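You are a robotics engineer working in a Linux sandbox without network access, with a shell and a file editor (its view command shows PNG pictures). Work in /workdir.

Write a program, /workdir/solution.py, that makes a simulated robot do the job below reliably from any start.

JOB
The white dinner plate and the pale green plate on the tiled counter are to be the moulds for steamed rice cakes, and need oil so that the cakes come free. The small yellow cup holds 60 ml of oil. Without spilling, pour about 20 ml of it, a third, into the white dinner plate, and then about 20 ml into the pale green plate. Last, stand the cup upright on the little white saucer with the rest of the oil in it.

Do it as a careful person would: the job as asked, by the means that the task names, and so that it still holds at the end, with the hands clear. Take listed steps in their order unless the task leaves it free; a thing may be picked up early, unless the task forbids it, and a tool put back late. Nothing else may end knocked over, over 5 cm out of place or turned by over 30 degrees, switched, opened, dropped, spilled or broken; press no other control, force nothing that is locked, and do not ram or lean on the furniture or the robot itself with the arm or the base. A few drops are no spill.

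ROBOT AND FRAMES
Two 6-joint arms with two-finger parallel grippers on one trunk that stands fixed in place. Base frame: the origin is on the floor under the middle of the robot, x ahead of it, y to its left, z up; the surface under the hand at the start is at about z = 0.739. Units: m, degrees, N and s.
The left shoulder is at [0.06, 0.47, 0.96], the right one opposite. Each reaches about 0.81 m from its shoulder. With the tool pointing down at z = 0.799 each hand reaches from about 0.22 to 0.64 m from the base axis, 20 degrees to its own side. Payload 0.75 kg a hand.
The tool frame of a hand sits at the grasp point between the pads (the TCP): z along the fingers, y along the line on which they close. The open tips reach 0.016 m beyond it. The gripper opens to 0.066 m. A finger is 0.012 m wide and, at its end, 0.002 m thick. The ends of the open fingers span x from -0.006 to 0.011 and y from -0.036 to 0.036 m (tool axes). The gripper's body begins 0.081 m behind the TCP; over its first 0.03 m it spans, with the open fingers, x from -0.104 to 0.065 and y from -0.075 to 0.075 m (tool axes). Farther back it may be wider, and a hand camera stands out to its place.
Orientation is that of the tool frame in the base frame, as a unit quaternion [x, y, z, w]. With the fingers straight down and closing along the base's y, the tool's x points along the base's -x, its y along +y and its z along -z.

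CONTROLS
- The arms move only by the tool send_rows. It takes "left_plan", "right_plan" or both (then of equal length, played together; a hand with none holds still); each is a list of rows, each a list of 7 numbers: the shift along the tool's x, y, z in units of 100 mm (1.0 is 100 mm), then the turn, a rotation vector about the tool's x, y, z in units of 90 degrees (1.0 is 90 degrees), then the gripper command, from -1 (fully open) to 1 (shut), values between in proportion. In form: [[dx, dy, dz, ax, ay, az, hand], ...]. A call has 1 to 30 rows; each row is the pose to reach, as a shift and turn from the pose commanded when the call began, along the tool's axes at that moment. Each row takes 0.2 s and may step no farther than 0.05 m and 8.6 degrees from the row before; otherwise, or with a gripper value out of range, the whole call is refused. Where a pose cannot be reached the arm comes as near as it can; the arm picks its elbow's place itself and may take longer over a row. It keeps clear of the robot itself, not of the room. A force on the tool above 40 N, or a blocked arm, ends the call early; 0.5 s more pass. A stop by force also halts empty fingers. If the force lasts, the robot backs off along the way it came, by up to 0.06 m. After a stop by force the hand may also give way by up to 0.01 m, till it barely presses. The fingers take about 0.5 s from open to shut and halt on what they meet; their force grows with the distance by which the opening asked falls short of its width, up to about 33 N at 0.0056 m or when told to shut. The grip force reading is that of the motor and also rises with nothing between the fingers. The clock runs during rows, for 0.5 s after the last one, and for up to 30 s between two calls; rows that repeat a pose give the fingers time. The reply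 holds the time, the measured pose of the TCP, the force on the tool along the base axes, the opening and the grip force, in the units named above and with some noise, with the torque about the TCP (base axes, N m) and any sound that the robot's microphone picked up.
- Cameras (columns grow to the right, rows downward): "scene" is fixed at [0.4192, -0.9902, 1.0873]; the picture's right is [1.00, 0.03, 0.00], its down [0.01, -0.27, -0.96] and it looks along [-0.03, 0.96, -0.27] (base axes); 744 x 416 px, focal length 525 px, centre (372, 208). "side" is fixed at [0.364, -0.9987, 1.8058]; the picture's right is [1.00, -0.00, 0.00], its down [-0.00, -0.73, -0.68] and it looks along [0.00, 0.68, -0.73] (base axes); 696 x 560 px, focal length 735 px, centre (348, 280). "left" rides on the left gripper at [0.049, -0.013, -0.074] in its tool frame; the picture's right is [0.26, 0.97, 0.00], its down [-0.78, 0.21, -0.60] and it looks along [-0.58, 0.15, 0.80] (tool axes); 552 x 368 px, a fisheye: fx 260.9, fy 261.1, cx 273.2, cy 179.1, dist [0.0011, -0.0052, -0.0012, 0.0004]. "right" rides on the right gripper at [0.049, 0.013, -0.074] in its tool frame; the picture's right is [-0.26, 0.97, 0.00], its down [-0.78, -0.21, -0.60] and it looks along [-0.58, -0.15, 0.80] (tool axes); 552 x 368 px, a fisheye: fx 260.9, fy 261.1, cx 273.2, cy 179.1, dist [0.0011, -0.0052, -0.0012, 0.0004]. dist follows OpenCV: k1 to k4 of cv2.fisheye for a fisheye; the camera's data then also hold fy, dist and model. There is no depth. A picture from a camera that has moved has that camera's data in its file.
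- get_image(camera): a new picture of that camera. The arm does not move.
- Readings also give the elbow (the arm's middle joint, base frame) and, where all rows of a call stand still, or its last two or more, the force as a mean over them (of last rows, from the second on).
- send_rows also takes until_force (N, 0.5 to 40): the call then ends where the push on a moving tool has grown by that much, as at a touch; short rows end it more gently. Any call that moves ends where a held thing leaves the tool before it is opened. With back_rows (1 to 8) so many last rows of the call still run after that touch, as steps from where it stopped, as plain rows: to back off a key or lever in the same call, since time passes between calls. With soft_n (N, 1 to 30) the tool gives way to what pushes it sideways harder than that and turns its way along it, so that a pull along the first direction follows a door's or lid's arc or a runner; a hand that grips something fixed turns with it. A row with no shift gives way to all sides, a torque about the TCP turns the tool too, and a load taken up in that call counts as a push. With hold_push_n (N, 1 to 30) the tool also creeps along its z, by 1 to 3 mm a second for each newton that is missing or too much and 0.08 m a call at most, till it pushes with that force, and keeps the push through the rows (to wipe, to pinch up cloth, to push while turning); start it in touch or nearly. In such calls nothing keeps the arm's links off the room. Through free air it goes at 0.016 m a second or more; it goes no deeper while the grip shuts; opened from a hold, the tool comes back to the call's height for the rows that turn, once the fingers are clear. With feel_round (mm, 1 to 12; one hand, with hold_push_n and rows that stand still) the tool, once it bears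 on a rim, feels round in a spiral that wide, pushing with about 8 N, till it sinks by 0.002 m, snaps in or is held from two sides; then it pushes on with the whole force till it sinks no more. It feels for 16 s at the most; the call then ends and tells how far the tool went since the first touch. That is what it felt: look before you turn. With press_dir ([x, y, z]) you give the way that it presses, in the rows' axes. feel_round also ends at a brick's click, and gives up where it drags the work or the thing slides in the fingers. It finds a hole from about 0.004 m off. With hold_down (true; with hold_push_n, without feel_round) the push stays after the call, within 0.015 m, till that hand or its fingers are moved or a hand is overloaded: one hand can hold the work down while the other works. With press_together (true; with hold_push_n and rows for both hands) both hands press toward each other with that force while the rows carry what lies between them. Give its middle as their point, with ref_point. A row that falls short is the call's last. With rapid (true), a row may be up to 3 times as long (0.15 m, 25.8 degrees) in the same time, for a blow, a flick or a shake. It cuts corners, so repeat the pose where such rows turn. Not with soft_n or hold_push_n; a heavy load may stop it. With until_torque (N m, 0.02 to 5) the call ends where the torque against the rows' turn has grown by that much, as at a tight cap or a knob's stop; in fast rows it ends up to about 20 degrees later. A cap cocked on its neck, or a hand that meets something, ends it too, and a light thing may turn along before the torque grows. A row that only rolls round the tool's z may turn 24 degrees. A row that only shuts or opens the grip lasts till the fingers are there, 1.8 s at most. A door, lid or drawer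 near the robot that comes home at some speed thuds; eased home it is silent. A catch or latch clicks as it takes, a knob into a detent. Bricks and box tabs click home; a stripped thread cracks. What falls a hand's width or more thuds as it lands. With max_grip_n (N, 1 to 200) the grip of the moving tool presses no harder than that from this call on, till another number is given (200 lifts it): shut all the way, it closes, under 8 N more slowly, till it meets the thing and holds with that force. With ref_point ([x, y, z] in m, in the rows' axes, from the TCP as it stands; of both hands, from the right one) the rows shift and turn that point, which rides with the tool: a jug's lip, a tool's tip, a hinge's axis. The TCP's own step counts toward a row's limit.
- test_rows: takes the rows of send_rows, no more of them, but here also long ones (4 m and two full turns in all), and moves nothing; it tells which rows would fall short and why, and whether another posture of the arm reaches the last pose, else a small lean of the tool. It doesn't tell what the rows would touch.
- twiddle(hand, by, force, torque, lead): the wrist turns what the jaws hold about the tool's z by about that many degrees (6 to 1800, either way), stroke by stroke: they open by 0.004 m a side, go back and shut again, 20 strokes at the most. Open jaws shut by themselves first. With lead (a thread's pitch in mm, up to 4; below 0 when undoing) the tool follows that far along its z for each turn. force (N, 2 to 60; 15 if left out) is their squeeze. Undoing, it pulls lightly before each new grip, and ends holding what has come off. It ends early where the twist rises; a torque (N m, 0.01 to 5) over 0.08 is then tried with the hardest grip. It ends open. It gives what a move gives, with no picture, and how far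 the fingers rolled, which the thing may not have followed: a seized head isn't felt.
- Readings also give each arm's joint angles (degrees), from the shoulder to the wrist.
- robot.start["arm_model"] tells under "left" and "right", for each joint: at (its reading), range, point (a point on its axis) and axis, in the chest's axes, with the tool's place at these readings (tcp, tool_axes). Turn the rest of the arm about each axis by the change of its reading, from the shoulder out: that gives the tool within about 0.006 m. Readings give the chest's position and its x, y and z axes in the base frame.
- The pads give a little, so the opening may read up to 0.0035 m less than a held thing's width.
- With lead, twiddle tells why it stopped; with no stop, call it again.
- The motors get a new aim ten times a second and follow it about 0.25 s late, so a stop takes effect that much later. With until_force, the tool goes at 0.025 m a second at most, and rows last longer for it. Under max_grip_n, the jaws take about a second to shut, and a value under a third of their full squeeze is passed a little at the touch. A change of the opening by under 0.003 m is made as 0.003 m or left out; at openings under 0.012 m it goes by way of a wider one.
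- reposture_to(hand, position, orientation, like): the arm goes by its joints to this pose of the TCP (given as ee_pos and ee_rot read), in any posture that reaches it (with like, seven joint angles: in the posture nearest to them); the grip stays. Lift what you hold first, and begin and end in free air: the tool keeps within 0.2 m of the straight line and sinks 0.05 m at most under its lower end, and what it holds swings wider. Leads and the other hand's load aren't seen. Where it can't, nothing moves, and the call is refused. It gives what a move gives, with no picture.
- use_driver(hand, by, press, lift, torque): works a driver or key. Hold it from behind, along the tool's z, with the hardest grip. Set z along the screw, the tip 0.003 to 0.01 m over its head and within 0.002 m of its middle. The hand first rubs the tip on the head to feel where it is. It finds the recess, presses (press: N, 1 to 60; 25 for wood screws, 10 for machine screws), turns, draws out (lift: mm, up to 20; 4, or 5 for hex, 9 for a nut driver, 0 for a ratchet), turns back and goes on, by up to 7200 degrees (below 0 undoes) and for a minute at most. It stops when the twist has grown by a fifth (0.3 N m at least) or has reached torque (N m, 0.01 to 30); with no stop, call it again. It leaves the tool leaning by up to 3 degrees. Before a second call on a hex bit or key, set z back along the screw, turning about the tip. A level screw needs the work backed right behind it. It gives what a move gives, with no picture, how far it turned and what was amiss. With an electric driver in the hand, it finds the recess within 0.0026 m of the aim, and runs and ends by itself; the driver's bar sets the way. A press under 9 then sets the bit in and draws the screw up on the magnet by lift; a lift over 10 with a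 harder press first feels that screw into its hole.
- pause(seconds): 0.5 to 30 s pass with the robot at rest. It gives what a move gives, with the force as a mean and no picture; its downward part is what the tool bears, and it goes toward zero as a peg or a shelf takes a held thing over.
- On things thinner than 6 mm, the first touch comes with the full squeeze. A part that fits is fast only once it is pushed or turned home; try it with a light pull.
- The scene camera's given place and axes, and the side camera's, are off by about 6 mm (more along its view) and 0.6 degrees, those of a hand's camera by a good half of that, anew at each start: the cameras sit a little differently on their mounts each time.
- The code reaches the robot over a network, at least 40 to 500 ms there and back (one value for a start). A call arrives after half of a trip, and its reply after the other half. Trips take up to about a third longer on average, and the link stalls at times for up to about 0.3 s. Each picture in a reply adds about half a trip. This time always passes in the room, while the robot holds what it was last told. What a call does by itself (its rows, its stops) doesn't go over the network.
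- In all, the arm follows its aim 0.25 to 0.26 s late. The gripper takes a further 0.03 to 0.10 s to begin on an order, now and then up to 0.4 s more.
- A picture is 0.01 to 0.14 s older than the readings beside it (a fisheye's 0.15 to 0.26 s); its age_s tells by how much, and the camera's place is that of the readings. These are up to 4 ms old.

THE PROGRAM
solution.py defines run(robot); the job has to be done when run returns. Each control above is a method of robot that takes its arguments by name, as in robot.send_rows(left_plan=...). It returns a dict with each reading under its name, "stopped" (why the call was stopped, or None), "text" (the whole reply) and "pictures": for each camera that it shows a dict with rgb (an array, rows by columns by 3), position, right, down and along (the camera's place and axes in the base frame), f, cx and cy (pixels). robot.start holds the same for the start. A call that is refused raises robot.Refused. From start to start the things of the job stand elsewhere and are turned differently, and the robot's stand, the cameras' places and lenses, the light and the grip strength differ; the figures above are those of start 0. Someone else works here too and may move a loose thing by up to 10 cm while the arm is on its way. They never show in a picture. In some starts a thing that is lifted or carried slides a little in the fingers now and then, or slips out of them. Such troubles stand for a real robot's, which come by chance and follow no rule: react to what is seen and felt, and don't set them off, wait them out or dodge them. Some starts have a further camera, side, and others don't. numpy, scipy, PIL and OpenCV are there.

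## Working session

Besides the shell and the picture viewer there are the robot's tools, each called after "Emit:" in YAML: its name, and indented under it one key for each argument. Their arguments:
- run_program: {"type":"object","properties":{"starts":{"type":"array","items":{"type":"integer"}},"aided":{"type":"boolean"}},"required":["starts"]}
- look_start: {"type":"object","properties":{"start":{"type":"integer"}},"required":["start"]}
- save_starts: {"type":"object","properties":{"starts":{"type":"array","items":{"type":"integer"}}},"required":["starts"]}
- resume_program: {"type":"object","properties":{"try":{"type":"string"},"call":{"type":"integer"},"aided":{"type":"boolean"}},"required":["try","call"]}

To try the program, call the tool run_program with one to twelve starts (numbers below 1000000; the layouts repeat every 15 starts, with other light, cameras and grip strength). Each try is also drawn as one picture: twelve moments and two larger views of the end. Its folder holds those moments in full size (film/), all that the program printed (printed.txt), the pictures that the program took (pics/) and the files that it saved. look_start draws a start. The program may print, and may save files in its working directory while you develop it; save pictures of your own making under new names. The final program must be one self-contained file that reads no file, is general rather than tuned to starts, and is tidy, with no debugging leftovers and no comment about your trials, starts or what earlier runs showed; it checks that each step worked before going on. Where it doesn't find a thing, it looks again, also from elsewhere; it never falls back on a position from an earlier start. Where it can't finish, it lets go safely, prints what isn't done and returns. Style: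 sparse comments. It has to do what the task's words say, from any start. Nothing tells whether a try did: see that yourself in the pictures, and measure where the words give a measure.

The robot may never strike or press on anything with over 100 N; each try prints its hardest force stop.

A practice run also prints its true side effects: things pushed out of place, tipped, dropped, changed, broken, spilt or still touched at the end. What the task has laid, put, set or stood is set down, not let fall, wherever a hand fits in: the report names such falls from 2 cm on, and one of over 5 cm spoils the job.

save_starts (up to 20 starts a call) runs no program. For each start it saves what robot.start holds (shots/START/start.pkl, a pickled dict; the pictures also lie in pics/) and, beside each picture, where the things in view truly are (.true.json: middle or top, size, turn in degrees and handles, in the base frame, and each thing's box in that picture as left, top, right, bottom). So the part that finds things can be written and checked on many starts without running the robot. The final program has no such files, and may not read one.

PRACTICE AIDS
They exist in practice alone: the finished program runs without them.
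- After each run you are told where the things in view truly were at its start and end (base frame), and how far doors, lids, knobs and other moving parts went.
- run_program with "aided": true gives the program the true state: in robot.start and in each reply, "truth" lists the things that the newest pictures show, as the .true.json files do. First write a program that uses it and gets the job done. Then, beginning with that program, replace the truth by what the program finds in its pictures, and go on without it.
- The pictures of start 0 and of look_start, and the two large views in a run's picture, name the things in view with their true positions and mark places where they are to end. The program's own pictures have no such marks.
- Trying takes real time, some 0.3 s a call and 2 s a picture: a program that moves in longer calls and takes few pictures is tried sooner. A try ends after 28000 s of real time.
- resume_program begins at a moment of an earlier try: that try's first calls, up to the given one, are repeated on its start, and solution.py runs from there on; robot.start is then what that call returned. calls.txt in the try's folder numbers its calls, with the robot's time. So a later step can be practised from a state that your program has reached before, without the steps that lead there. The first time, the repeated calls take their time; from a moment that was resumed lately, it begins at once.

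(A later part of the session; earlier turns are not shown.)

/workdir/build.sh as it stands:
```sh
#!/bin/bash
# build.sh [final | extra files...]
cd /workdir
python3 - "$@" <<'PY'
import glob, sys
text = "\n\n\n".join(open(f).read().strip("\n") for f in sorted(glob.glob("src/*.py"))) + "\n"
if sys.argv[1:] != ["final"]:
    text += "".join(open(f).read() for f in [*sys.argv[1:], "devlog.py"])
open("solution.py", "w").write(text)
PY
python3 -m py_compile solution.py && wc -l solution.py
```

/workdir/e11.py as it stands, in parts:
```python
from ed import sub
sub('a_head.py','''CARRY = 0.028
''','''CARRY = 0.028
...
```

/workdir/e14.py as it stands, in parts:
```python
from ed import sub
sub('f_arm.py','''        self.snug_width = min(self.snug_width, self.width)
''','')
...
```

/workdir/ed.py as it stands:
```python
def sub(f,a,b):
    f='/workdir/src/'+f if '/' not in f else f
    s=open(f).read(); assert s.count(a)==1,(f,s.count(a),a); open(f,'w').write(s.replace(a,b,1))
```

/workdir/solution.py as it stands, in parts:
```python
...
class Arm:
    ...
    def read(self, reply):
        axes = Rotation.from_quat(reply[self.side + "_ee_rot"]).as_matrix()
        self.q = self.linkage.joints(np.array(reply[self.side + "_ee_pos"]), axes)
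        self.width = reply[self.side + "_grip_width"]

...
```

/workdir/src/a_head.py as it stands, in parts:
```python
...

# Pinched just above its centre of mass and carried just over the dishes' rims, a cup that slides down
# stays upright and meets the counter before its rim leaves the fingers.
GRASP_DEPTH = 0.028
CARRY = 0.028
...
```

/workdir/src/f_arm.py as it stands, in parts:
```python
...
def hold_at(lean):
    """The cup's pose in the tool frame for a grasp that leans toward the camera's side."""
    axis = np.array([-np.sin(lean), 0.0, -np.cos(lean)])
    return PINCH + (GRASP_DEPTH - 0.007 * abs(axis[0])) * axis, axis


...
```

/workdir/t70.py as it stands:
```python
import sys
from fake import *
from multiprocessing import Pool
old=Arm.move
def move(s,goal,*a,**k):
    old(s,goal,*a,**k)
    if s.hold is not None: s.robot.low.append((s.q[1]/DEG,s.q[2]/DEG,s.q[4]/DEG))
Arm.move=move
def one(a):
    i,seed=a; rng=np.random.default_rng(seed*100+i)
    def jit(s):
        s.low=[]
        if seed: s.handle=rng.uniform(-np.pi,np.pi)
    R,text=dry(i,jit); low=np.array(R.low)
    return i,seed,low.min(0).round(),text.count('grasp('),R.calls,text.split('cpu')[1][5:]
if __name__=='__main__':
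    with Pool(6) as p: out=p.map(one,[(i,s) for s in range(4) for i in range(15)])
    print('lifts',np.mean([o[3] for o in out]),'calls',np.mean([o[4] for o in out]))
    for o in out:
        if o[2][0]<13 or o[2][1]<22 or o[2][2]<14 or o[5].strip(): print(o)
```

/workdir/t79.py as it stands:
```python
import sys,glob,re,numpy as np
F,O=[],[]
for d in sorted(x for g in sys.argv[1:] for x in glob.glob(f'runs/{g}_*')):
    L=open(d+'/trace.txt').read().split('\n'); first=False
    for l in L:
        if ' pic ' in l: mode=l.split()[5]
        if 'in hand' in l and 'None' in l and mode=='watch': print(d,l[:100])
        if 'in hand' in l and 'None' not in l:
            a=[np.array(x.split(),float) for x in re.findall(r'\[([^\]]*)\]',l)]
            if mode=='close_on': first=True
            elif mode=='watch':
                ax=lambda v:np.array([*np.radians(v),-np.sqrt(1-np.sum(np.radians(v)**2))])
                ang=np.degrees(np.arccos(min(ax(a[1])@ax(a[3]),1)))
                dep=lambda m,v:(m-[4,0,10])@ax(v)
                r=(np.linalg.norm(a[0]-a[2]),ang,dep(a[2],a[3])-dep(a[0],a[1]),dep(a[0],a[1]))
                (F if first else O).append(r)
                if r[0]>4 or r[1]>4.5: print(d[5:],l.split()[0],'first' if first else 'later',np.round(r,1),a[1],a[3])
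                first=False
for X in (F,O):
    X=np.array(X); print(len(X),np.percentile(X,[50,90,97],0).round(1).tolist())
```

```bash
cd /workdir && python3 - <<'E'
from ed import sub
sub('a_head.py','GRASP_DEPTH = 0.028','GRASP_DEPTH = 0.030')
sub('a_head.py','# Pinched just above its centre of mass and','# Pinched at its centre of mass and')
sub('f_arm.py','(GRASP_DEPTH - 0.007 * abs(axis[0]))','(GRASP_DEPTH + 0.003 * abs(axis[0]))')
E
sed -n 32,40p src/a_head.py; timeout 400 python3 t70.py 2>&1 | tail -8 | cut -c1-200; cat devlog.py | head -90
```

```text
HOUSING = np.array([-0.104, 0.0, -0.081])

# Pinched at its centre of mass and carried just over the dishes' rims, a cup that slides down
# stays upright and meets the counter before its rim leaves the fingers.
GRASP_DEPTH = 0.030
CARRY = 0.028
# The grip asks for just the opening that gives the full force, so the fingers never snap shut on the cup's rim.
OPEN, FIRM = -1.0, -0.25
LEAST_WIDTH = 0.045
lifts 3.216666666666667 calls 126.61666666666666


# ---- development logging ----
import pickle, time as _time, traceback as _tb, sys as _sys
_LOG, _OUT, _S = [], [], {"truth": {}, "n": 0, "calls": 0, "t": 0, "pic": {}}
_TN = {'dinner plate': 'dinner plate', 'green plate': 'cake plate', 'saucer': 'dipping saucer', 'cup': 'small cup'}
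def _r(a, k=1000, d=1): return str(np.round(np.asarray(a, float) * k, d).tolist()).replace(',', '')
def _say(*a): _OUT.append(f"{_S['calls']:3d} {_S['t']:6.1f} " + ' '.join(str(x) for x in a))
def _true(name):
    t = _S["truth"].get(_TN[name])
    if t is None: return None
    return np.array(t['centre']) + .0275 * UP - .019 * heading(t['yaw'] * DEG) if name == 'cup' else np.array([*t['centre'][:2], COUNTER + DISHES[name][1]])
class _Robot:
    def __init__(s, r):
        s.r = r; s.start = r.start; s.Refused = r.Refused; s.note(r.start)
    def note(s, r):
        for t in r.get('truth', []): _S["truth"][t['name']] = t
        _S['t'] = r.get('t', _S['t'])
    def __getattr__(s, name):
        def call(**kw):
            t = _time.time(); r = getattr(s.r, name)(**kw); _S['calls'] += 1; s.note(r)
            if name == 'get_image': _S['n'] += 1
            _LOG.append(dict(kind='call', name=name, call=_S['calls'], kw=kw, real=_time.time() - t,
                             reply={k: v for k, v in r.items() if k not in ('pictures', 'text')}))
            odd = {k: v for k, v in r.items() if v is not None and not k.startswith(('left_', 'right_', 'chest', 'truth', 'text', 'pictures', 'taken', 'left joints', 'right joints')) and k != 't'}
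            if odd: _say('!!', name, str(odd)[:400])
            return r
        return call
def _wrap(cls, name, after=None, before=None):
    f = getattr(cls, name) if cls else globals()[name]
    def g(*a, **k):
        if before: before(*a, **k)
        try: r = f(*a, **k)
        except (Upset, Unfinished) as e:
            if not getattr(e, 'told', 0): e.told = 1; _say('EXC', name, repr(e))
            raise
        if after: after(r, *a, **k)
        return r
    setattr(cls, name, g) if cls else globals().__setitem__(name, g)
def _follow(r, arm, poses, learn=True):
    p, R = arm.pose(); g = arm.within_reach(*poses[-1])
    _say(f'  move {arm.side} n={len(poses)} to', _r(g[0], d=0), 'err', _r(p - g[0]), _r(rotvec_of(R @ g[1].T), 1 / DEG), 'q', _r(arm.q, 1 / DEG, 0), 'lead', _r(arm.command - arm.q, 1 / DEG), 'w', arm.width)
    _LOG.append(dict(kind='move', call=_S['calls'], side=arm.side, path=np.array([arm.joints(*arm.within_reach(*x)) for x in poses]), q=arm.q.copy(), command=arm.command.copy(), loaded=arm.hold is not None, learn=learn))
_wrap(Arm, 'follow', _follow)
def _look(view, arm, picture=None):
    view.n = 0 if picture else _S['n']
    t = _S['truth'].get('small cup')
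    _say(f'pic {view.n} {arm.side}', _sys._getframe(3).f_code.co_name, t and (t['centre'], t['yaw'], t.get('tilt')))
    _LOG.append(dict(kind='look', n=view.n, call=_S['calls'], side=arm.side, q=view.q, errors=arm.errors.copy(), mount=arm.mount, gain=arm.gain, hold=arm.hold, truth=dict(_S['truth']),
                     places={n: _S['job'].chart.place(n) for n in _S['job'].chart.known} if 'job' in _S else {}))
_wrap(Arm, 'look', _look)
def _point(r, chart, view, name, point, doubt):
    doubt = np.sqrt(np.trace(doubt)) * 1e3
    t = _true(name)
    _say(f'    {name} seen', _r(point, d=0), 'REJECTED' if r is None else _r(r, d=0), '' if t is None else f'raw err {_r(point - t, d=0)} err {_r((point if r is None else r) - t, d=0)} map {_r((chart.place(name) - t)[:2], d=0)}', f'sd {doubt:.1f}', 'dq', _r(view.arm.errors[:6], 1 / DEG))
def _before_point(chart, view, name, point, doubt):
    _LOG.append(dict(kind='point', n=view.n, side=view.arm.side, q=view.q, name=name, local=(point - view.position) @ view.axes, doubt=doubt, true=_true(name), loaded=view.arm.hold is not None))
_wrap(Chart, 'enter_point', _point, _before_point)
_wrap(Chart, 'enter_up', lambda r, chart, view, up, doubt: _say('    up', _r(up[:2], 1 / DEG), r, 'dq', _r(view.arm.errors[:6], 1 / DEG)),
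      lambda chart, view, up, doubt: _LOG.append(dict(kind='up', n=view.n, side=view.arm.side, q=view.q, local=up @ view.axes, loaded=view.arm.hold is not None)))
_wrap(Chart, 'enter_fingertips', lambda r, chart, view: _say('    tips', r, _r(view.arm.errors[6:9])))
_wrap(Chart, 'put', lambda r, chart, name, place: _say('    put', name, _r(place, d=0)))
_wrap(Job, 'cup_in_hand', lambda r, job, view, hold: _say('    in hand', r and (_r(r[0]), _r(r[1][:2], 1 / DEG)), 'guess', _r(hold[0]), _r(hold[1][:2], 1 / DEG)))
_wrap(None, 'oil_depth', lambda r, view, cup: _say('    level', r and f"{oil_under(r):.1f}"))
_wrap(Job, 'sight_cup', lambda r, job, view: _say('    cup', r is not None, 'handle', job.handle is not None and round(wrap(job.handle) / DEG)))
_wrap(Job, 'plan_grasp', lambda r, job, goal: _say('PLAN grasp', goal, r[0].side, 'lean', round(lean_of(r[1]) / DEG), 'facing', round(wrap(r[2]) / DEG), 'handle', job.handle is not None and round(wrap(job.handle) / DEG)))
_wrap(Job, 'plan_spot', lambda r, job, arm, goal: _say('PLAN spot', goal, _r(r[0], d=0), round(r[1] / DEG), 'front', _r(counter_front(job.overviews[:6]), d=0)))
_wrap(Job, 'tip', None, lambda job, arm, plate, facing, tilt: _say('TIP', arm.side, f'facing {facing / DEG:.0f} tilt {tilt / DEG:.1f} oil {job.oil:.1f} err {job.tilt_error[arm] / DEG:.1f}'))
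_wrap(Job, 'pour', lambda r, job, plate: _say('POURED', job.poured, job.oil))
_wrap(Job, 'take_stock', lambda r, job, arm: _say('STOCK', f'oil {job.oil:.1f}', {k: round(float(v), 1) for k, v in job.poured.items()}))
_wrap(Job, 'search', None, lambda job, names: _say('SEARCH', names))
_wrap(Job, 'set_down', None, lambda job, arm, place, facing: _say('SET DOWN', _r(place, d=0)))
_wrap(Job, 'rest', None, lambda job, arm: _say('REST'))
_wrap(Job, 'close_on', None, lambda job, arm, hold, place, facing: _say('CLOSE ON', _r(place, d=0)))
_wrap(Job, 'come_over'); _wrap(Job, 'persist'); _wrap(Job, 'take')
_wrap(Job, '__init__', lambda r, job, robot: _S.__setitem__('job', job))
_run = run
def run(robot):
    t = _time.time()
    try: _run(_Robot(robot))
    except Exception: _say(_tb.format_exc()); print(_tb.format_exc()[-600:])
    finally:
        _say('END', f'real {_time.time() - t:.0f}')
        job = _S['job']
        print('poured', {k: round(float(v), 1) for k, v in job.poured.items()}, 'left', job.oil and round(float(job.oil), 1), f"t {_S['t']} real {_time.time() - t:.0f}", [l[11:90] for l in _OUT if 'EXC' in l or 'SEARCH' in l or '!!' in l][:5])
        open('trace.txt', 'w').write('\n'.join(_OUT) + '\n'); pickle.dump(_LOG, open('log.pkl', 'wb'))
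```

```bash
cd /workdir && ./build.sh && python3 -c "import ast;ast.parse(open('solution.py').read())"
```

```text
1520 solution.py
```

Emit:
run_program:
  starts: [18,25,26,62,63,83,86,116,120,127,138,141]
  aided: true

```text
start 18: the program ran to its end; ended at 363 s after 247 calls; force stops 0; side effects: none; picture: runs/038_start18/film.png
truly, at the start (base frame, m): small cup middle [0.398, 0.016, 0.767], turned -11.0 degrees; dinner plate middle [0.448, -0.342, 0.749], turned 66.0 degrees; cake plate middle [0.451, 0.213, 0.75], turned 9.0 degrees; dipping saucer middle [0.621, -0.14, 0.75], turned -78.0 degrees; dish rag middle [0.692, -0.372, 0.763], its own corners [[0.717, -0.283, 0.742], [0.711, -0.419, 0.742], [0.731, -0.432, 0.844], [0.581, -0.3, 0.743]], 43% lying open; steel dipper middle [0.752, -0.188, 1.262], turned 0.0 degrees; hand towel middle [0.762, -0.281, 1.187], its own corners [[0.739, -0.235, 1.139], [0.756, -0.346, 1.051], [0.766, -0.278, 1.367], [0.781, -0.236, 1.13]], 19% lying open; plastic colander middle [0.666, 0.17, 0.774], turned -90.0 degrees; bag of garlic middle [0.689, 0.272, 1.16], turned -90.0 degrees; round serving tray middle [0.77, -0.577, 0.99], turned -90.0 degrees; kitchen tap spout middle [0.686, -0.66, 0.976], turned to 0.0 degrees (shut -45.0, open 25.0)
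truly, at the end (base frame, m): small cup middle [0.632, -0.143, 0.776], turned -24.0 degrees; dinner plate middle [0.448, -0.342, 0.749], turned 66.0 degrees; cake plate middle [0.451, 0.213, 0.75], turned 9.0 degrees; dipping saucer middle [0.624, -0.14, 0.75], turned -78.0 degrees; rice bowl middle [0.562, 0.425, 0.765], turned -60.0 degrees; bag of garlic middle [0.689, 0.272, 1.16], turned -90.0 degrees; infrared hob dial middle [0.41, 0.649, 0.769], turned to 0.0 degrees (shut 0.0, open 180.0); seasoning tub middle [0.62, 0.395, 1.331], turned -90.0 degrees; glass pot lid middle [0.695, 0.478, 0.843], turned -90.0 degrees; dish rag middle [0.692, -0.372, 0.763], its own corners [[0.717, -0.283, 0.742], [0.711, -0.419, 0.742], [0.731, -0.432, 0.844], [0.581, -0.3, 0.743]], 43% lying open; small steel pot middle [0.695, 0.478, 0.78], turned -55.0 degrees; plastic colander middle [0.666, 0.17, 0.774], turned -90.0 degrees; hand towel middle [0.762, -0.281, 1.187], its own corners [[0.739, -0.235, 1.139], [0.756, -0.346, 1.051], [0.766, -0.278, 1.367], [0.781, -0.236, 1.13]], 19% lying open; kitchen tap spout middle [0.686, -0.66, 0.976], turned to 0.0 degrees (shut -45.0, open 25.0); steel dipper middle [0.752, -0.188, 1.262], turned 0.0 degrees
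truly, parts that move: kitchen tap spout turns from -45 (shut) to 25 (open) degrees: 0 at the start, 0 to 0 on the way, 0 at the end; infrared hob dial turns from 0 (shut) to 180 (open) degrees: 0 at the start, 0 to 0 on the way, 0 at the end; kitchen tap lever turns from 0 (shut) to 50 (open) degrees: 0 at the start, 0 to 0 on the way, 0 at the end
poured {'dinner plate': 20.2, 'green plate': 19.3} left 19.9 t 362.8 real 2014 ["EXC close_on Upset('the cup slid down in the fingers')", "EXC close_on Upset('the cup slid down in the fingers')"]

start 25: the program ran to its end; ended at 354 s after 201 calls; force stops 0; side effects: none; picture: runs/038_start25/film.png
truly, at the start (base frame, m): small cup middle [0.418, 0.035, 0.767], turned -17.0 degrees; dinner plate middle [0.407, -0.204, 0.749], turned -26.0 degrees; cake plate middle [0.418, 0.261, 0.75], turned 167.0 degrees; dipping saucer middle [0.587, 0.091, 0.75], turned 84.0 degrees; bag of garlic middle [0.689, 0.422, 1.16], turned -90.0 degrees; hand towel middle [0.766, 0.235, 1.158], its own corners [[0.751, 0.3, 1.059], [0.764, 0.168, 1.107], [0.775, 0.178, 1.069], [0.785, 0.296, 1.107]], 17% lying open; plastic colander middle [0.666, 0.32, 0.774], turned -90.0 degrees
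truly, at the end (base frame, m): small cup middle [0.598, 0.094, 0.776], turned 23.0 degrees; dinner plate middle [0.407, -0.204, 0.749], turned -26.0 degrees; cake plate middle [0.418, 0.261, 0.75], turned 167.0 degrees; dipping saucer middle [0.59, 0.092, 0.75], turned 81.0 degrees; bag of garlic middle [0.689, 0.422, 1.16], turned -90.0 degrees; kitchen tap spout middle [0.686, -0.51, 0.976], turned to 0.0 degrees (shut -45.0, open 25.0); plastic colander middle [0.666, 0.32, 0.774], turned -90.0 degrees; rice bowl middle [0.562, 0.575, 0.765], turned -60.0 degrees; kitchen tap lever middle [0.679, -0.477, 0.788], turned to 0.0 degrees (shut 0.0, open 50.0); round serving tray middle [0.77, -0.427, 0.99], turned -90.0 degrees; seasoning tub middle [0.62, 0.545, 1.331], turned -90.0 degrees; hand towel middle [0.766, 0.235, 1.158], its own corners [[0.751, 0.3, 1.059], [0.764, 0.168, 1.107], [0.775, 0.178, 1.069], [0.785, 0.296, 1.107]], 17% lying open; dish rag middle [0.692, -0.221, 0.763], its own corners [[0.717, -0.133, 0.742], [0.711, -0.269, 0.742], [0.732, -0.281, 0.844], [0.581, -0.15, 0.743]], 43% lying open
truly, parts that move: kitchen tap spout turns from -45 (shut) to 25 (open) degrees: 0 at the start, 0 to 0 on the way, 0 at the end; kitchen tap lever turns from 0 (shut) to 50 (open) degrees: 0 at the start, 0 to 0 on the way, 0 at the end
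poured {'dinner plate': 19.9, 'green plate': 19.1} left 20.6 t 354.2 real 1893 ["EXC come_over Upset('the cup slid down in the fingers')"]

start 26: the program ran to its end; ended at 321 s after 215 calls; force stops 0; side effects: none; picture: runs/038_start26/film.png
truly, at the start (base frame, m): small cup middle [0.446, -0.022, 0.767], turned -98.0 degrees; dinner plate middle [0.421, -0.263, 0.749], turned 77.0 degrees; cake plate middle [0.393, 0.226, 0.75], turned 143.0 degrees; dipping saucer middle [0.612, -0.154, 0.75], turned 91.0 degrees; bag of garlic middle [0.689, 0.322, 1.16], turned -90.0 degrees; steel dipper middle [0.752, -0.138, 1.262], turned 0.0 degrees; plastic colander middle [0.666, 0.22, 0.774], turned -90.0 degrees; hand towel middle [0.766, 0.135, 1.158], its own corners [[0.751, 0.199, 1.059], [0.764, 0.067, 1.107], [0.775, 0.078, 1.069], [0.785, 0.195, 1.107]], 17% lying open
truly, at the end (base frame, m): small cup middle [0.624, -0.153, 0.777], turned -21.0 degrees; dinner plate middle [0.421, -0.263, 0.749], turned 77.0 degrees; cake plate middle [0.393, 0.226, 0.75], turned 143.0 degrees; dipping saucer middle [0.612, -0.154, 0.75], turned 91.0 degrees; bag of garlic middle [0.689, 0.322, 1.16], turned -90.0 degrees; rice bowl middle [0.562, 0.475, 0.765], turned -60.0 degrees; kitchen tap spout middle [0.686, -0.61, 0.976], turned to 0.0 degrees (shut -45.0, open 25.0); dish rag middle [0.692, -0.322, 0.763], its own corners [[0.717, -0.233, 0.742], [0.711, -0.369, 0.742], [0.731, -0.382, 0.844], [0.581, -0.25, 0.743]], 43% lying open; plastic colander middle [0.666, 0.22, 0.774], turned -90.0 degrees; glass pot lid middle [0.695, 0.528, 0.843], turned -90.0 degrees; infrared hob dial middle [0.41, 0.699, 0.769], turned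 to 0.0 degrees (shut 0.0, open 180.0); round serving tray middle [0.77, -0.527, 0.99], turned -90.0 degrees; kitchen tap lever middle [0.679, -0.577, 0.788], turned to 0.0 degrees (shut 0.0, open 50.0); hand towel middle [0.762, -0.231, 1.187], its own corners [[0.739, -0.185, 1.139], [0.756, -0.296, 1.051], [0.766, -0.228, 1.367], [0.781, -0.186, 1.13]], 19% lying open; small steel pot middle [0.695, 0.528, 0.78], turned -55.0 degrees
truly, parts that move: kitchen tap spout turns from -45 (shut) to 25 (open) degrees: 0 at the start, 0 to 0 on the way, 0 at the end; kitchen tap lever turns from 0 (shut) to 50 (open) degrees: 0 at the start, 0 to 0 on the way, 0 at the end; infrared hob dial turns from 0 (shut) to 180 (open) degrees: 0 at the start, 0 to 0 on the way, 0 at the end
poured {'dinner plate': 20.2, 'green plate': 18.7} left 20.5 t 320.9 real 1793 ["EXC close_on Upset('the cup slid down in the fingers')"]

start 62: the program ran to its end; ended at 312 s after 198 calls; force stops 0; side effects: none; picture: runs/038_start62/film.png
truly, at the start (base frame, m): small cup middle [0.353, 0.077, 0.767], turned 161.0 degrees; dinner plate middle [0.409, -0.139, 0.749], turned -173.0 degrees; cake plate middle [0.393, 0.28, 0.75], turned -117.0 degrees; dipping saucer middle [0.613, 0.052, 0.75], turned 10.0 degrees
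truly, at the end (base frame, m): small cup middle [0.62, 0.042, 0.775], turned -73.0 degrees; dinner plate middle [0.409, -0.139, 0.749], turned -173.0 degrees; cake plate middle [0.393, 0.28, 0.75], turned -117.0 degrees; dipping saucer middle [0.616, 0.051, 0.75], turned 19.0 degrees; bag of garlic middle [0.689, 0.422, 1.16], turned -90.0 degrees; kitchen tap spout middle [0.686, -0.51, 0.976], turned to 0.0 degrees (shut -45.0, open 25.0); plastic colander middle [0.666, 0.32, 0.774], turned -90.0 degrees; rice bowl middle [0.562, 0.575, 0.765], turned -60.0 degrees; kitchen tap lever middle [0.679, -0.477, 0.788], turned to 0.0 degrees (shut 0.0, open 50.0); round serving tray middle [0.77, -0.427, 0.99], turned -90.0 degrees; hand towel middle [0.766, 0.235, 1.158], its own corners [[0.751, 0.3, 1.059], [0.764, 0.168, 1.107], [0.775, 0.178, 1.069], [0.785, 0.296, 1.107]], 17% lying open; dish rag middle [0.692, -0.221, 0.763], its own corners [[0.717, -0.133, 0.742], [0.711, -0.269, 0.742], [0.732, -0.281, 0.844], [0.581, -0.15, 0.743]], 43% lying open
truly, parts that move: kitchen tap spout turns from -45 (shut) to 25 (open) degrees: 0 at the start, 0 to 0 on the way, 0 at the end; kitchen tap lever turns from 0 (shut) to 50 (open) degrees: 0 at the start, 0 to 0 on the way, 0 at the end
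poured {'dinner plate': 19.9, 'green plate': 20.6} left 18.2 t 312.3 real 1848 []

start 63: the program ran to its end; ended at 245 s after 146 calls; force stops 0; side effects: yellow cup tipped; picture: runs/038_start63/film.png
truly, at the start (base frame, m): small cup middle [0.398, 0.016, 0.767], turned -11.0 degrees; dinner plate middle [0.448, -0.342, 0.749], turned 66.0 degrees; cake plate middle [0.451, 0.213, 0.75], turned 9.0 degrees; dipping saucer middle [0.621, -0.14, 0.75], turned -78.0 degrees; bag of garlic middle [0.689, 0.272, 1.16], turned -90.0 degrees; plastic colander middle [0.666, 0.17, 0.774], turned -90.0 degrees; steel dipper middle [0.752, -0.188, 1.262], turned 0.0 degrees
truly, at the end (base frame, m): small cup middle [0.421, 0.075, 0.764], turned 53.0 degrees; dinner plate middle [0.448, -0.342, 0.749], turned 66.0 degrees; cake plate middle [0.451, 0.213, 0.75], turned 9.0 degrees; dipping saucer middle [0.621, -0.14, 0.75], turned -78.0 degrees; rice bowl middle [0.562, 0.425, 0.765], turned -60.0 degrees; bag of garlic middle [0.689, 0.272, 1.16], turned -90.0 degrees; infrared hob dial middle [0.41, 0.649, 0.769], turned to 0.0 degrees (shut 0.0, open 180.0); glass pot lid middle [0.695, 0.478, 0.843], turned -90.0 degrees; seasoning tub middle [0.62, 0.395, 1.331], turned -90.0 degrees; dish rag middle [0.692, -0.371, 0.763], its own corners [[0.717, -0.283, 0.742], [0.711, -0.419, 0.742], [0.732, -0.431, 0.844], [0.581, -0.3, 0.743]], 43% lying open; small steel pot middle [0.695, 0.478, 0.78], turned -55.0 degrees; plastic colander middle [0.666, 0.17, 0.774], turned -90.0 degrees; kitchen tap spout middle [0.686, -0.66, 0.976], turned to 0.0 degrees (shut -45.0, open 25.0); hand towel middle [0.762, -0.281, 1.187], its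 own corners [[0.739, -0.235, 1.139], [0.756, -0.346, 1.051], [0.766, -0.278, 1.367], [0.782, -0.236, 1.13]], 19% lying open; steel dipper middle [0.752, -0.188, 1.262], turned 0.0 degrees
truly, parts that move: kitchen tap spout turns from -45 (shut) to 25 (open) degrees: 0 at the start, 0 to 0 on the way, 0 at the end; infrared hob dial turns from 0 (shut) to 180 (open) degrees: 0 at the start, 0 to 0 on the way, 0 at the end; kitchen tap lever turns from 0 (shut) to 50 (open) degrees: 0 at the start, 0 to 0 on the way, 0 at the end
Not done: oil in the green plate, the cup on the saucer. Reason: the cup is not to be seen standing upright.
poured {'dinner plate': 19.7, 'green plate': 0.0} left 38.9 t 244.5 real 1455 ["EXC come_over Upset('the cup slid down in the fingers')", "SEARCH ['cup']", "SEARCH ['cup']", "SEARCH ['cup']", "SEARCH ['cup']"]

start 83: the program ran to its end; ended at 460 s after 235 calls; force stops 0; side effects: none; picture: runs/038_start83/film.png
truly, at the start (base frame, m): small cup middle [0.409, -0.042, 0.767], turned 118.0 degrees; dinner plate middle [0.423, -0.271, 0.749], turned 59.0 degrees; cake plate middle [0.367, 0.127, 0.75], turned 82.0 degrees; dipping saucer middle [0.58, -0.016, 0.75], turned -153.0 degrees; dish rag middle [0.692, -0.272, 0.763], its own corners [[0.717, -0.183, 0.742], [0.711, -0.319, 0.742], [0.731, -0.332, 0.844], [0.581, -0.2, 0.743]], 43% lying open; steel dipper middle [0.752, -0.088, 1.262], turned 0.0 degrees; hand towel middle [0.762, -0.181, 1.187], its own corners [[0.739, -0.135, 1.139], [0.756, -0.246, 1.051], [0.766, -0.178, 1.367], [0.782, -0.136, 1.13]], 19% lying open; plastic colander middle [0.666, 0.27, 0.774], turned -90.0 degrees
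truly, at the end (base frame, m): small cup middle [0.59, -0.012, 0.775], turned -13.0 degrees; dinner plate middle [0.423, -0.271, 0.749], turned 59.0 degrees; cake plate middle [0.367, 0.127, 0.75], turned 82.0 degrees; dipping saucer middle [0.579, -0.012, 0.75], turned -143.0 degrees; bag of garlic middle [0.689, 0.372, 1.16], turned -90.0 degrees; rice bowl middle [0.562, 0.525, 0.765], turned -60.0 degrees; kitchen tap spout middle [0.686, -0.56, 0.976], turned to 0.0 degrees (shut -45.0, open 25.0); plastic colander middle [0.666, 0.27, 0.774], turned -90.0 degrees; kitchen tap lever middle [0.679, -0.527, 0.788], turned to 0.0 degrees (shut 0.0, open 50.0); round serving tray middle [0.77, -0.477, 0.99], turned -90.0 degrees; dish rag middle [0.692, -0.272, 0.763], its own corners [[0.717, -0.183, 0.742], [0.711, -0.319, 0.742], [0.731, -0.332, 0.844], [0.581, -0.2, 0.743]], 43% lying open; glass pot lid middle [0.695, 0.578, 0.843], turned -90.0 degrees; hand towel middle [0.766, 0.185, 1.158], its own corners [[0.751, 0.249, 1.059], [0.764, 0.117, 1.107], [0.775, 0.128, 1.069], [0.785, 0.245, 1.107]], 17% lying open
truly, parts that move: kitchen tap spout turns from -45 (shut) to 25 (open) degrees: 0 at the start, 0 to 0 on the way, 0 at the end; kitchen tap lever turns from 0 (shut) to 50 (open) degrees: 0 at the start, 0 to 0 on the way, 0 at the end
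poured {'dinner plate': 20.6, 'green plate': 21.0} left 17.9 t 460.2 real 2376 ["EXC come_over Upset('the cup slid down in the fingers')", "EXC come_over Upset('the cup slid down in the fingers')"]

start 86: the program ran to its end; ended at 322 s after 186 calls; force stops 0; side effects: none; picture: runs/038_start86/film.png
truly, at the start (base frame, m): small cup middle [0.446, -0.022, 0.767], turned -98.0 degrees; dinner plate middle [0.421, -0.263, 0.749], turned 77.0 degrees; cake plate middle [0.393, 0.226, 0.75], turned 143.0 degrees; dipping saucer middle [0.612, -0.154, 0.75], turned 91.0 degrees; steel dipper middle [0.752, -0.138, 1.262], turned 0.0 degrees
truly, at the end (base frame, m): small cup middle [0.625, -0.155, 0.777], turned -23.0 degrees; dinner plate middle [0.421, -0.263, 0.749], turned 77.0 degrees; cake plate middle [0.393, 0.226, 0.75], turned 143.0 degrees; dipping saucer middle [0.616, -0.154, 0.75], turned 92.0 degrees; bag of garlic middle [0.689, 0.322, 1.16], turned -90.0 degrees; rice bowl middle [0.562, 0.475, 0.765], turned -60.0 degrees; seasoning tub middle [0.62, 0.445, 1.331], turned -90.0 degrees; kitchen tap spout middle [0.686, -0.61, 0.976], turned to 0.0 degrees (shut -45.0, open 25.0); dish rag middle [0.692, -0.322, 0.763], its own corners [[0.717, -0.233, 0.742], [0.711, -0.369, 0.742], [0.731, -0.382, 0.844], [0.581, -0.25, 0.743]], 43% lying open; plastic colander middle [0.666, 0.22, 0.774], turned -90.0 degrees; glass pot lid middle [0.695, 0.528, 0.843], turned -90.0 degrees; infrared hob dial middle [0.41, 0.699, 0.769], turned to 0.0 degrees (shut 0.0, open 180.0); round serving tray middle [0.77, -0.527, 0.99], turned -90.0 degrees; kitchen tap lever middle [0.679, -0.577, 0.788], turned to 0.0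 degrees (shut 0.0, open 50.0); hand towel middle [0.762, -0.231, 1.187], its own corners [[0.739, -0.185, 1.139], [0.756, -0.296, 1.051], [0.766, -0.228, 1.367], [0.781, -0.186, 1.13]], 19% lying open; small steel pot middle [0.695, 0.528, 0.78], turned -55.0 degrees
truly, parts that move: kitchen tap spout turns from -45 (shut) to 25 (open) degrees: 0 at the start, 0 to 0 on the way, 0 at the end; kitchen tap lever turns from 0 (shut) to 50 (open) degrees: 0 at the start, 0 to 0 on the way, 0 at the end; infrared hob dial turns from 0 (shut) to 180 (open) degrees: 0 at the start, 0 to 0 on the way, 0 at the end
poured {'dinner plate': 19.8, 'green plate': 19.0} left 20.3 t 321.6 real 1720 []

start 116: the program ran to its end; ended at 362 s after 236 calls; force stops 0; side effects: spilled 6 ml or g; something was spilt; picture: runs/038_start116/film.png
truly, at the start (base frame, m): small cup middle [0.446, -0.021, 0.767], turned -98.0 degrees; dinner plate middle [0.421, -0.263, 0.749], turned 77.0 degrees; cake plate middle [0.393, 0.226, 0.75], turned 143.0 degrees; dipping saucer middle [0.612, -0.154, 0.75], turned 91.0 degrees; plastic colander middle [0.666, 0.22, 0.774], turned -90.0 degrees; bag of garlic middle [0.689, 0.322, 1.16], turned -90.0 degrees; steel dipper middle [0.752, -0.138, 1.262], turned 0.0 degrees
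truly, at the end (base frame, m): small cup middle [0.624, -0.154, 0.777], turned -21.0 degrees; dinner plate middle [0.421, -0.263, 0.749], turned 77.0 degrees; cake plate middle [0.393, 0.226, 0.75], turned 143.0 degrees; dipping saucer middle [0.615, -0.154, 0.75], turned 92.0 degrees; bag of garlic middle [0.689, 0.322, 1.16], turned -90.0 degrees; rice bowl middle [0.562, 0.475, 0.765], turned -60.0 degrees; kitchen tap spout middle [0.686, -0.61, 0.976], turned to 0.0 degrees (shut -45.0, open 25.0); dish rag middle [0.692, -0.321, 0.763], its own corners [[0.717, -0.233, 0.742], [0.711, -0.369, 0.742], [0.732, -0.381, 0.844], [0.581, -0.25, 0.743]], 43% lying open; plastic colander middle [0.666, 0.22, 0.774], turned -90.0 degrees; glass pot lid middle [0.695, 0.528, 0.843], turned -90.0 degrees; infrared hob dial middle [0.41, 0.699, 0.769], turned to 0.0 degrees (shut 0.0, open 180.0); round serving tray middle [0.77, -0.527, 0.99], turned -90.0 degrees; kitchen tap lever middle [0.679, -0.577, 0.788], turned to 0.0 degrees (shut 0.0, open 50.0); hand towel middle [0.762, -0.231, 1.187], its own corners [[0.739, -0.185, 1.139], [0.756, -0.296, 1.051], [0.766, -0.228, 1.367], [0.782, -0.186, 1.13]], 19% lying open; small steel pot middle [0.695, 0.528, 0.78], turned -55.0 degrees
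truly, parts that move: infrared hob dial turns from 0 (shut) to 180 (open) degrees: 0 at the start, 0 to 0 on the way, 0 at the end; kitchen tap spout turns from -45 (shut) to 25 (open) degrees: 0 at the start, 0 to 0 on the way, 0 at the end; kitchen tap lever turns from 0 (shut) to 50 (open) degrees: 0 at the start, 0 to 0 on the way, 0 at the end
poured {'dinner plate': 18.4, 'green plate': 19.3} left 16.4 t 361.6 real 2198 ["EXC close_on Upset('the cup slid down in the fingers')", "EXC come_over Upset('the cup slid down in the fingers')"]

start 120: the program ran to its end; ended at 333 s after 211 calls; force stops 0; side effects: none; picture: runs/038_start120/film.png
truly, at the start (base frame, m): small cup middle [0.337, -0.14, 0.767], turned 101.0 degrees; dinner plate middle [0.422, -0.357, 0.749], turned 127.0 degrees; cake plate middle [0.422, 0.204, 0.75], turned -81.0 degrees; dipping saucer middle [0.608, -0.127, 0.75], turned -36.0 degrees; hand towel middle [0.762, -0.281, 1.187], its own corners [[0.739, -0.235, 1.139], [0.756, -0.346, 1.051], [0.766, -0.278, 1.367], [0.781, -0.236, 1.13]], 19% lying open; steel dipper middle [0.752, -0.188, 1.262], turned 0.0 degrees; dish rag middle [0.692, -0.372, 0.763], its own corners [[0.717, -0.283, 0.742], [0.711, -0.419, 0.742], [0.731, -0.432, 0.844], [0.581, -0.3, 0.743]], 43% lying open; kitchen tap spout middle [0.686, -0.66, 0.976], turned to 0.0 degrees (shut -45.0, open 25.0); round serving tray middle [0.77, -0.577, 0.99], turned -90.0 degrees; bag of garlic middle [0.689, 0.272, 1.16], turned -90.0 degrees; plastic colander middle [0.666, 0.17, 0.774], turned -90.0 degrees; kitchen tap lever middle [0.679, -0.627, 0.788], turned to 0.0 degrees (shut 0.0, open 50.0); hand towel middle [0.766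, 0.085, 1.158], its own corners [[0.751, 0.149, 1.059], [0.764, 0.017, 1.107], [0.775, 0.028, 1.069], [0.785, 0.145, 1.107]], 17% lying open
truly, at the end (base frame, m): small cup middle [0.621, -0.126, 0.777], turned -13.0 degrees; dinner plate middle [0.422, -0.357, 0.749], turned 127.0 degrees; cake plate middle [0.422, 0.204, 0.75], turned -81.0 degrees; dipping saucer middle [0.611, -0.126, 0.75], turned -36.0 degrees; rice bowl middle [0.562, 0.425, 0.765], turned -60.0 degrees; bag of garlic middle [0.689, 0.272, 1.16], turned -90.0 degrees; infrared hob dial middle [0.41, 0.649, 0.769], turned to 0.0 degrees (shut 0.0, open 180.0); seasoning tub middle [0.62, 0.395, 1.331], turned -90.0 degrees; glass pot lid middle [0.695, 0.478, 0.843], turned -90.0 degrees; dish rag middle [0.692, -0.372, 0.763], its own corners [[0.717, -0.283, 0.742], [0.711, -0.419, 0.742], [0.731, -0.432, 0.844], [0.581, -0.3, 0.743]], 43% lying open; small steel pot middle [0.695, 0.478, 0.78], turned -55.0 degrees; plastic colander middle [0.666, 0.17, 0.774], turned -90.0 degrees; hand towel middle [0.762, -0.281, 1.187], its own corners [[0.739, -0.235, 1.139], [0.756, -0.346, 1.051], [0.766, -0.278, 1.367], [0.781, -0.236, 1.13]], 19% lying open; kitchen tap spout middle [0.686, -0.66, 0.976], turned to 0.0 degrees (shut -45.0, open 25.0); steel dipper middle [0.752, -0.188, 1.262], turned 0.0 degrees
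truly, parts that move: kitchen tap spout turns from -45 (shut) to 25 (open) degrees: 0 at the start, 0 to 0 on the way, 0 at the end; kitchen tap lever turns from 0 (shut) to 50 (open) degrees: 0 at the start, 0 to 0 on the way, 0 at the end; infrared hob dial turns from 0 (shut) to 180 (open) degrees: 0 at the start, 0 to 0 on the way, 0 at the end
poured {'dinner plate': 20.2, 'green plate': 20.2} left 18.3 t 333.2 real 1997 ["EXC close_on Upset('the cup slid down in the fingers')"]

start 127: the program ran to its end; ended at 267 s after 170 calls; force stops 0; side effects: none; picture: runs/038_start127/film.png
truly, at the start (base frame, m): small cup middle [0.418, -0.025, 0.767], turned 64.0 degrees; dinner plate middle [0.436, -0.226, 0.749], turned 153.0 degrees; cake plate middle [0.435, 0.277, 0.75], turned -160.0 degrees; dipping saucer middle [0.538, 0.0, 0.75], turned -36.0 degrees; plastic colander middle [0.666, 0.27, 0.774], turned -90.0 degrees; bag of garlic middle [0.689, 0.372, 1.16], turned -90.0 degrees; hand towel middle [0.766, 0.185, 1.158], its own corners [[0.751, 0.249, 1.059], [0.764, 0.117, 1.107], [0.775, 0.128, 1.069], [0.785, 0.245, 1.107]], 17% lying open
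truly, at the end (base frame, m): small cup middle [0.54, -0.012, 0.777], turned -103.0 degrees; dinner plate middle [0.436, -0.226, 0.749], turned 153.0 degrees; cake plate middle [0.436, 0.281, 0.75], turned -161.0 degrees; dipping saucer middle [0.538, -0.002, 0.75], turned -34.0 degrees; bag of garlic middle [0.689, 0.372, 1.16], turned -90.0 degrees; rice bowl middle [0.562, 0.525, 0.765], turned -60.0 degrees; kitchen tap spout middle [0.686, -0.56, 0.976], turned to 0.0 degrees (shut -45.0, open 25.0); plastic colander middle [0.666, 0.27, 0.774], turned -90.0 degrees; round serving tray middle [0.77, -0.477, 0.99], turned -90.0 degrees; kitchen tap lever middle [0.679, -0.527, 0.788], turned to 0.0 degrees (shut 0.0, open 50.0); dish rag middle [0.692, -0.272, 0.763], its own corners [[0.717, -0.183, 0.742], [0.711, -0.319, 0.742], [0.731, -0.332, 0.844], [0.581, -0.2, 0.743]], 43% lying open; glass pot lid middle [0.695, 0.578, 0.843], turned -90.0 degrees
truly, parts that move: kitchen tap spout turns from -45 (shut) to 25 (open) degrees: 0 at the start, 0 to 0 on the way, 0 at the end; kitchen tap lever turns from 0 (shut) to 50 (open) degrees: 0 at the start, 0 to 0 on the way, 0 at the end
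poured {'dinner plate': 19.9, 'green plate': 19.9} left 20.3 t 266.6 real 1538 ["EXC come_over Upset('the cup slid in the fingers')"]

start 138: the program ran to its end; ended at 382 s after 209 calls; force stops 0; side effects: none; picture: runs/038_start138/film.png
truly, at the start (base frame, m): small cup middle [0.398, 0.016, 0.767], turned -11.0 degrees; dinner plate middle [0.448, -0.342, 0.749], turned 66.0 degrees; cake plate middle [0.451, 0.213, 0.75], turned 9.0 degrees; dipping saucer middle [0.621, -0.14, 0.75], turned -78.0 degrees; bag of garlic middle [0.689, 0.272, 1.16], turned -90.0 degrees; plastic colander middle [0.666, 0.17, 0.774], turned -90.0 degrees; steel dipper middle [0.752, -0.188, 1.262], turned 0.0 degrees
truly, at the end (base frame, m): small cup middle [0.635, -0.141, 0.777], turned -25.0 degrees; dinner plate middle [0.448, -0.342, 0.749], turned 66.0 degrees; cake plate middle [0.451, 0.213, 0.75], turned 9.0 degrees; dipping saucer middle [0.623, -0.141, 0.75], turned -76.0 degrees; rice bowl middle [0.562, 0.425, 0.765], turned -60.0 degrees; bag of garlic middle [0.689, 0.272, 1.16], turned -90.0 degrees; infrared hob dial middle [0.41, 0.649, 0.769], turned to 0.0 degrees (shut 0.0, open 180.0); seasoning tub middle [0.62, 0.395, 1.331], turned -90.0 degrees; glass pot lid middle [0.695, 0.478, 0.843], turned -90.0 degrees; dish rag middle [0.692, -0.372, 0.763], its own corners [[0.717, -0.283, 0.742], [0.711, -0.419, 0.742], [0.731, -0.432, 0.844], [0.581, -0.3, 0.743]], 43% lying open; small steel pot middle [0.695, 0.478, 0.78], turned -55.0 degrees; tub lid middle [0.62, 0.395, 1.371], turned -90.0 degrees; plastic colander middle [0.666, 0.17, 0.774], turned -90.0 degrees; hand towel middle [0.762, -0.281, 1.187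], its own corners [[0.739, -0.235, 1.139], [0.756, -0.346, 1.051], [0.766, -0.278, 1.367], [0.781, -0.236, 1.13]], 19% lying open; kitchen tap spout middle [0.686, -0.66, 0.976], turned to 0.0 degrees (shut -45.0, open 25.0); steel dipper middle [0.752, -0.188, 1.262], turned 0.0 degrees
truly, parts that move: kitchen tap spout turns from -45 (shut) to 25 (open) degrees: 0 at the start, 0 to 0 on the way, 0 at the end; infrared hob dial turns from 0 (shut) to 180 (open) degrees: 0 at the start, 0 to 0 on the way, 0 at the end; kitchen tap lever turns from 0 (shut) to 50 (open) degrees: 0 at the start, 0 to 0 on the way, 0 at the end
poured {'dinner plate': 20.2, 'green plate': 18.3} left 20.3 t 382.3 real 1974 ["EXC close_on Upset('the cup slid down in the fingers')"]

start 141: the program ran to its end; ended at 351 s after 220 calls; force stops 0; side effects: none; picture: runs/038_start141/film.png
truly, at the start (base frame, m): small cup middle [0.534, 0.099, 0.767], turned 161.0 degrees; dinner plate middle [0.488, -0.203, 0.749], turned 131.0 degrees; cake plate middle [0.41, 0.287, 0.75], turned 84.0 degrees; dipping saucer middle [0.666, 0.119, 0.75], turned 168.0 degrees; bag of garlic middle [0.739, 0.422, 1.16], turned -90.0 degrees; plastic colander middle [0.716, 0.32, 0.774], turned -90.0 degrees
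truly, at the end (base frame, m): small cup middle [0.677, 0.124, 0.775], turned 24.0 degrees; dinner plate middle [0.488, -0.203, 0.749], turned 131.0 degrees; cake plate middle [0.41, 0.287, 0.75], turned 84.0 degrees; dipping saucer middle [0.669, 0.12, 0.75], turned 164.0 degrees; bag of garlic middle [0.739, 0.422, 1.16], turned -90.0 degrees; kitchen tap spout middle [0.736, -0.51, 0.976], turned to 0.0 degrees (shut -45.0, open 25.0); rice bowl middle [0.612, 0.575, 0.765], turned -60.0 degrees; plastic colander middle [0.716, 0.32, 0.774], turned -90.0 degrees; kitchen tap lever middle [0.729, -0.477, 0.788], turned to 0.0 degrees (shut 0.0, open 50.0); round serving tray middle [0.82, -0.427, 0.99], turned -90.0 degrees
truly, parts that move: kitchen tap spout turns from -45 (shut) to 25 (open) degrees: 0 at the start, 0 to 0 on the way, 0 at the end; kitchen tap lever turns from 0 (shut) to 50 (open) degrees: 0 at the start, 0 to 0 on the way, 0 at the end
poured {'dinner plate': 19.8, 'green plate': 18.8} left 22.1 t 351.0 real 2062 []
```

```bash
cd /workdir && ./build.sh final && python3 t79.py 038 | cut -c1-200; cat tr.sh; grep -n "EXC\|REST" runs/038_start63/trace.txt runs/038_start116/trace.txt | cut -c1-160
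```

```text
1434 solution.py
038_start116 19 first [22.7 23.1 15.6 16.7] [14.6 -0.3] [-8.3 -0.2]
038_start116 117 later [22.8 11.1 21.7 10.6] [11.3  4.5] [1.  0.5]
038_start116 211 later [ 3.7  5.  -2.1 32.2] [-24.2   0.2] [-19.6   0.5]
runs/038_start120  18   28.9     in hand None guess [6.1 0.0 -21.1] [0.0 -0.1]
038_start127 91 later [ 2.9  4.7 -1.3 31.5] [ 5.7 -0.7] [ 1.  -0.3]
038_start127 93 later [12.   2.  11.4 20.1] [ 7.7 -0.6] [ 5.7 -0.7]
038_start138 16 first [19.1  0.8 19.  10.4] [-7.4  0.1] [-8.2  0.2]
038_start141 208 later [ 2.4  6.   0.6 32.8] [-35.1  -1.1] [-39.5   0.4]
038_start18 21 first [13.2  3.9 12.9 18. ] [-4.9 -0.9] [-8.6  0.2]
038_start18 132 first [20.1  8.5 19.3 10.7] [ 8.4 -0.2] [-0.   0.6]
038_start25 152 later [29.1 25.8 24.7  5.8] [-46.2   1.2] [-26.9   0.2]
038_start26 58 later [ 2.9  4.8 -1.1 32. ] [4.3 0. ] [-0.5  0. ]
038_start26 162 first [20.2 10.3 20.  10.7] [-28.8  -1.8] [-19.6  -0.2]
038_start63 108 later [28.6  4.1 26.8  6.6] [ 3.9 -2.3] [ 0.3 -0.3]
038_start83 26 later [26.9  4.  26.8  5.5] [ 4.  -0.8] [ 0.1 -0. ]
038_start83 57 later [22.7  4.8 22.3  8.9] [ 4.9 -2. ] [ 0.5 -0. ]
038_start83 182 later [ 2.3  4.6 -0.4 29.9] [-12.8  -0.1] [-8.3 -0.1]
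runs/038_start83 217  425.1     in hand None guess [-15.8 -1.1 -16.0] [-38.0 -0.3]
038_start83 223 later [ 6.5  1.7 -5.7 37.8] [-40.3  -0.1] [-39.1  -0.3]
46 [[0.6, 0.6, -0.0, 31.0], [7.8, 2.5, 6.7, 32.9], [20.2, 9.7, 19.2, 33.3]]
398 [[0.1, 0.1, 0.0, 32.0], [1.5, 2.3, 0.1, 34.4], [3.0, 4.0, 0.2, 35.1]]
#!/bin/bash
# tr.sh run start from to : compact trace
awk -v a=$3 -v b=$4 '$1>=a && $1<=b' runs/$1_start$2/trace.txt | grep -v '    up \|tips' | sed 's/\.0\b//g; s/  */ /g; s/np.float64//g' | cut -c1-${5:-170}
runs/038_start63/trace.txt:175:108  175.3 REST
runs/038_start63/trace.txt:187:121  200.4 EXC come_over Upset('the cup slid down in the fingers')
runs/038_start63/trace.txt:236:146  244.5 EXC take Unfinished('the cup is not to be seen standing upright')
runs/038_start116/trace.txt:52: 19   31.5 REST
runs/038_start116/trace.txt:64: 32   55.4 EXC close_on Upset('the cup slid down in the fingers')
runs/038_start116/trace.txt:189:117  180.5 REST
runs/038_start116/trace.txt:201:130  204.1 EXC come_over Upset('the cup slid down in the fingers')
```

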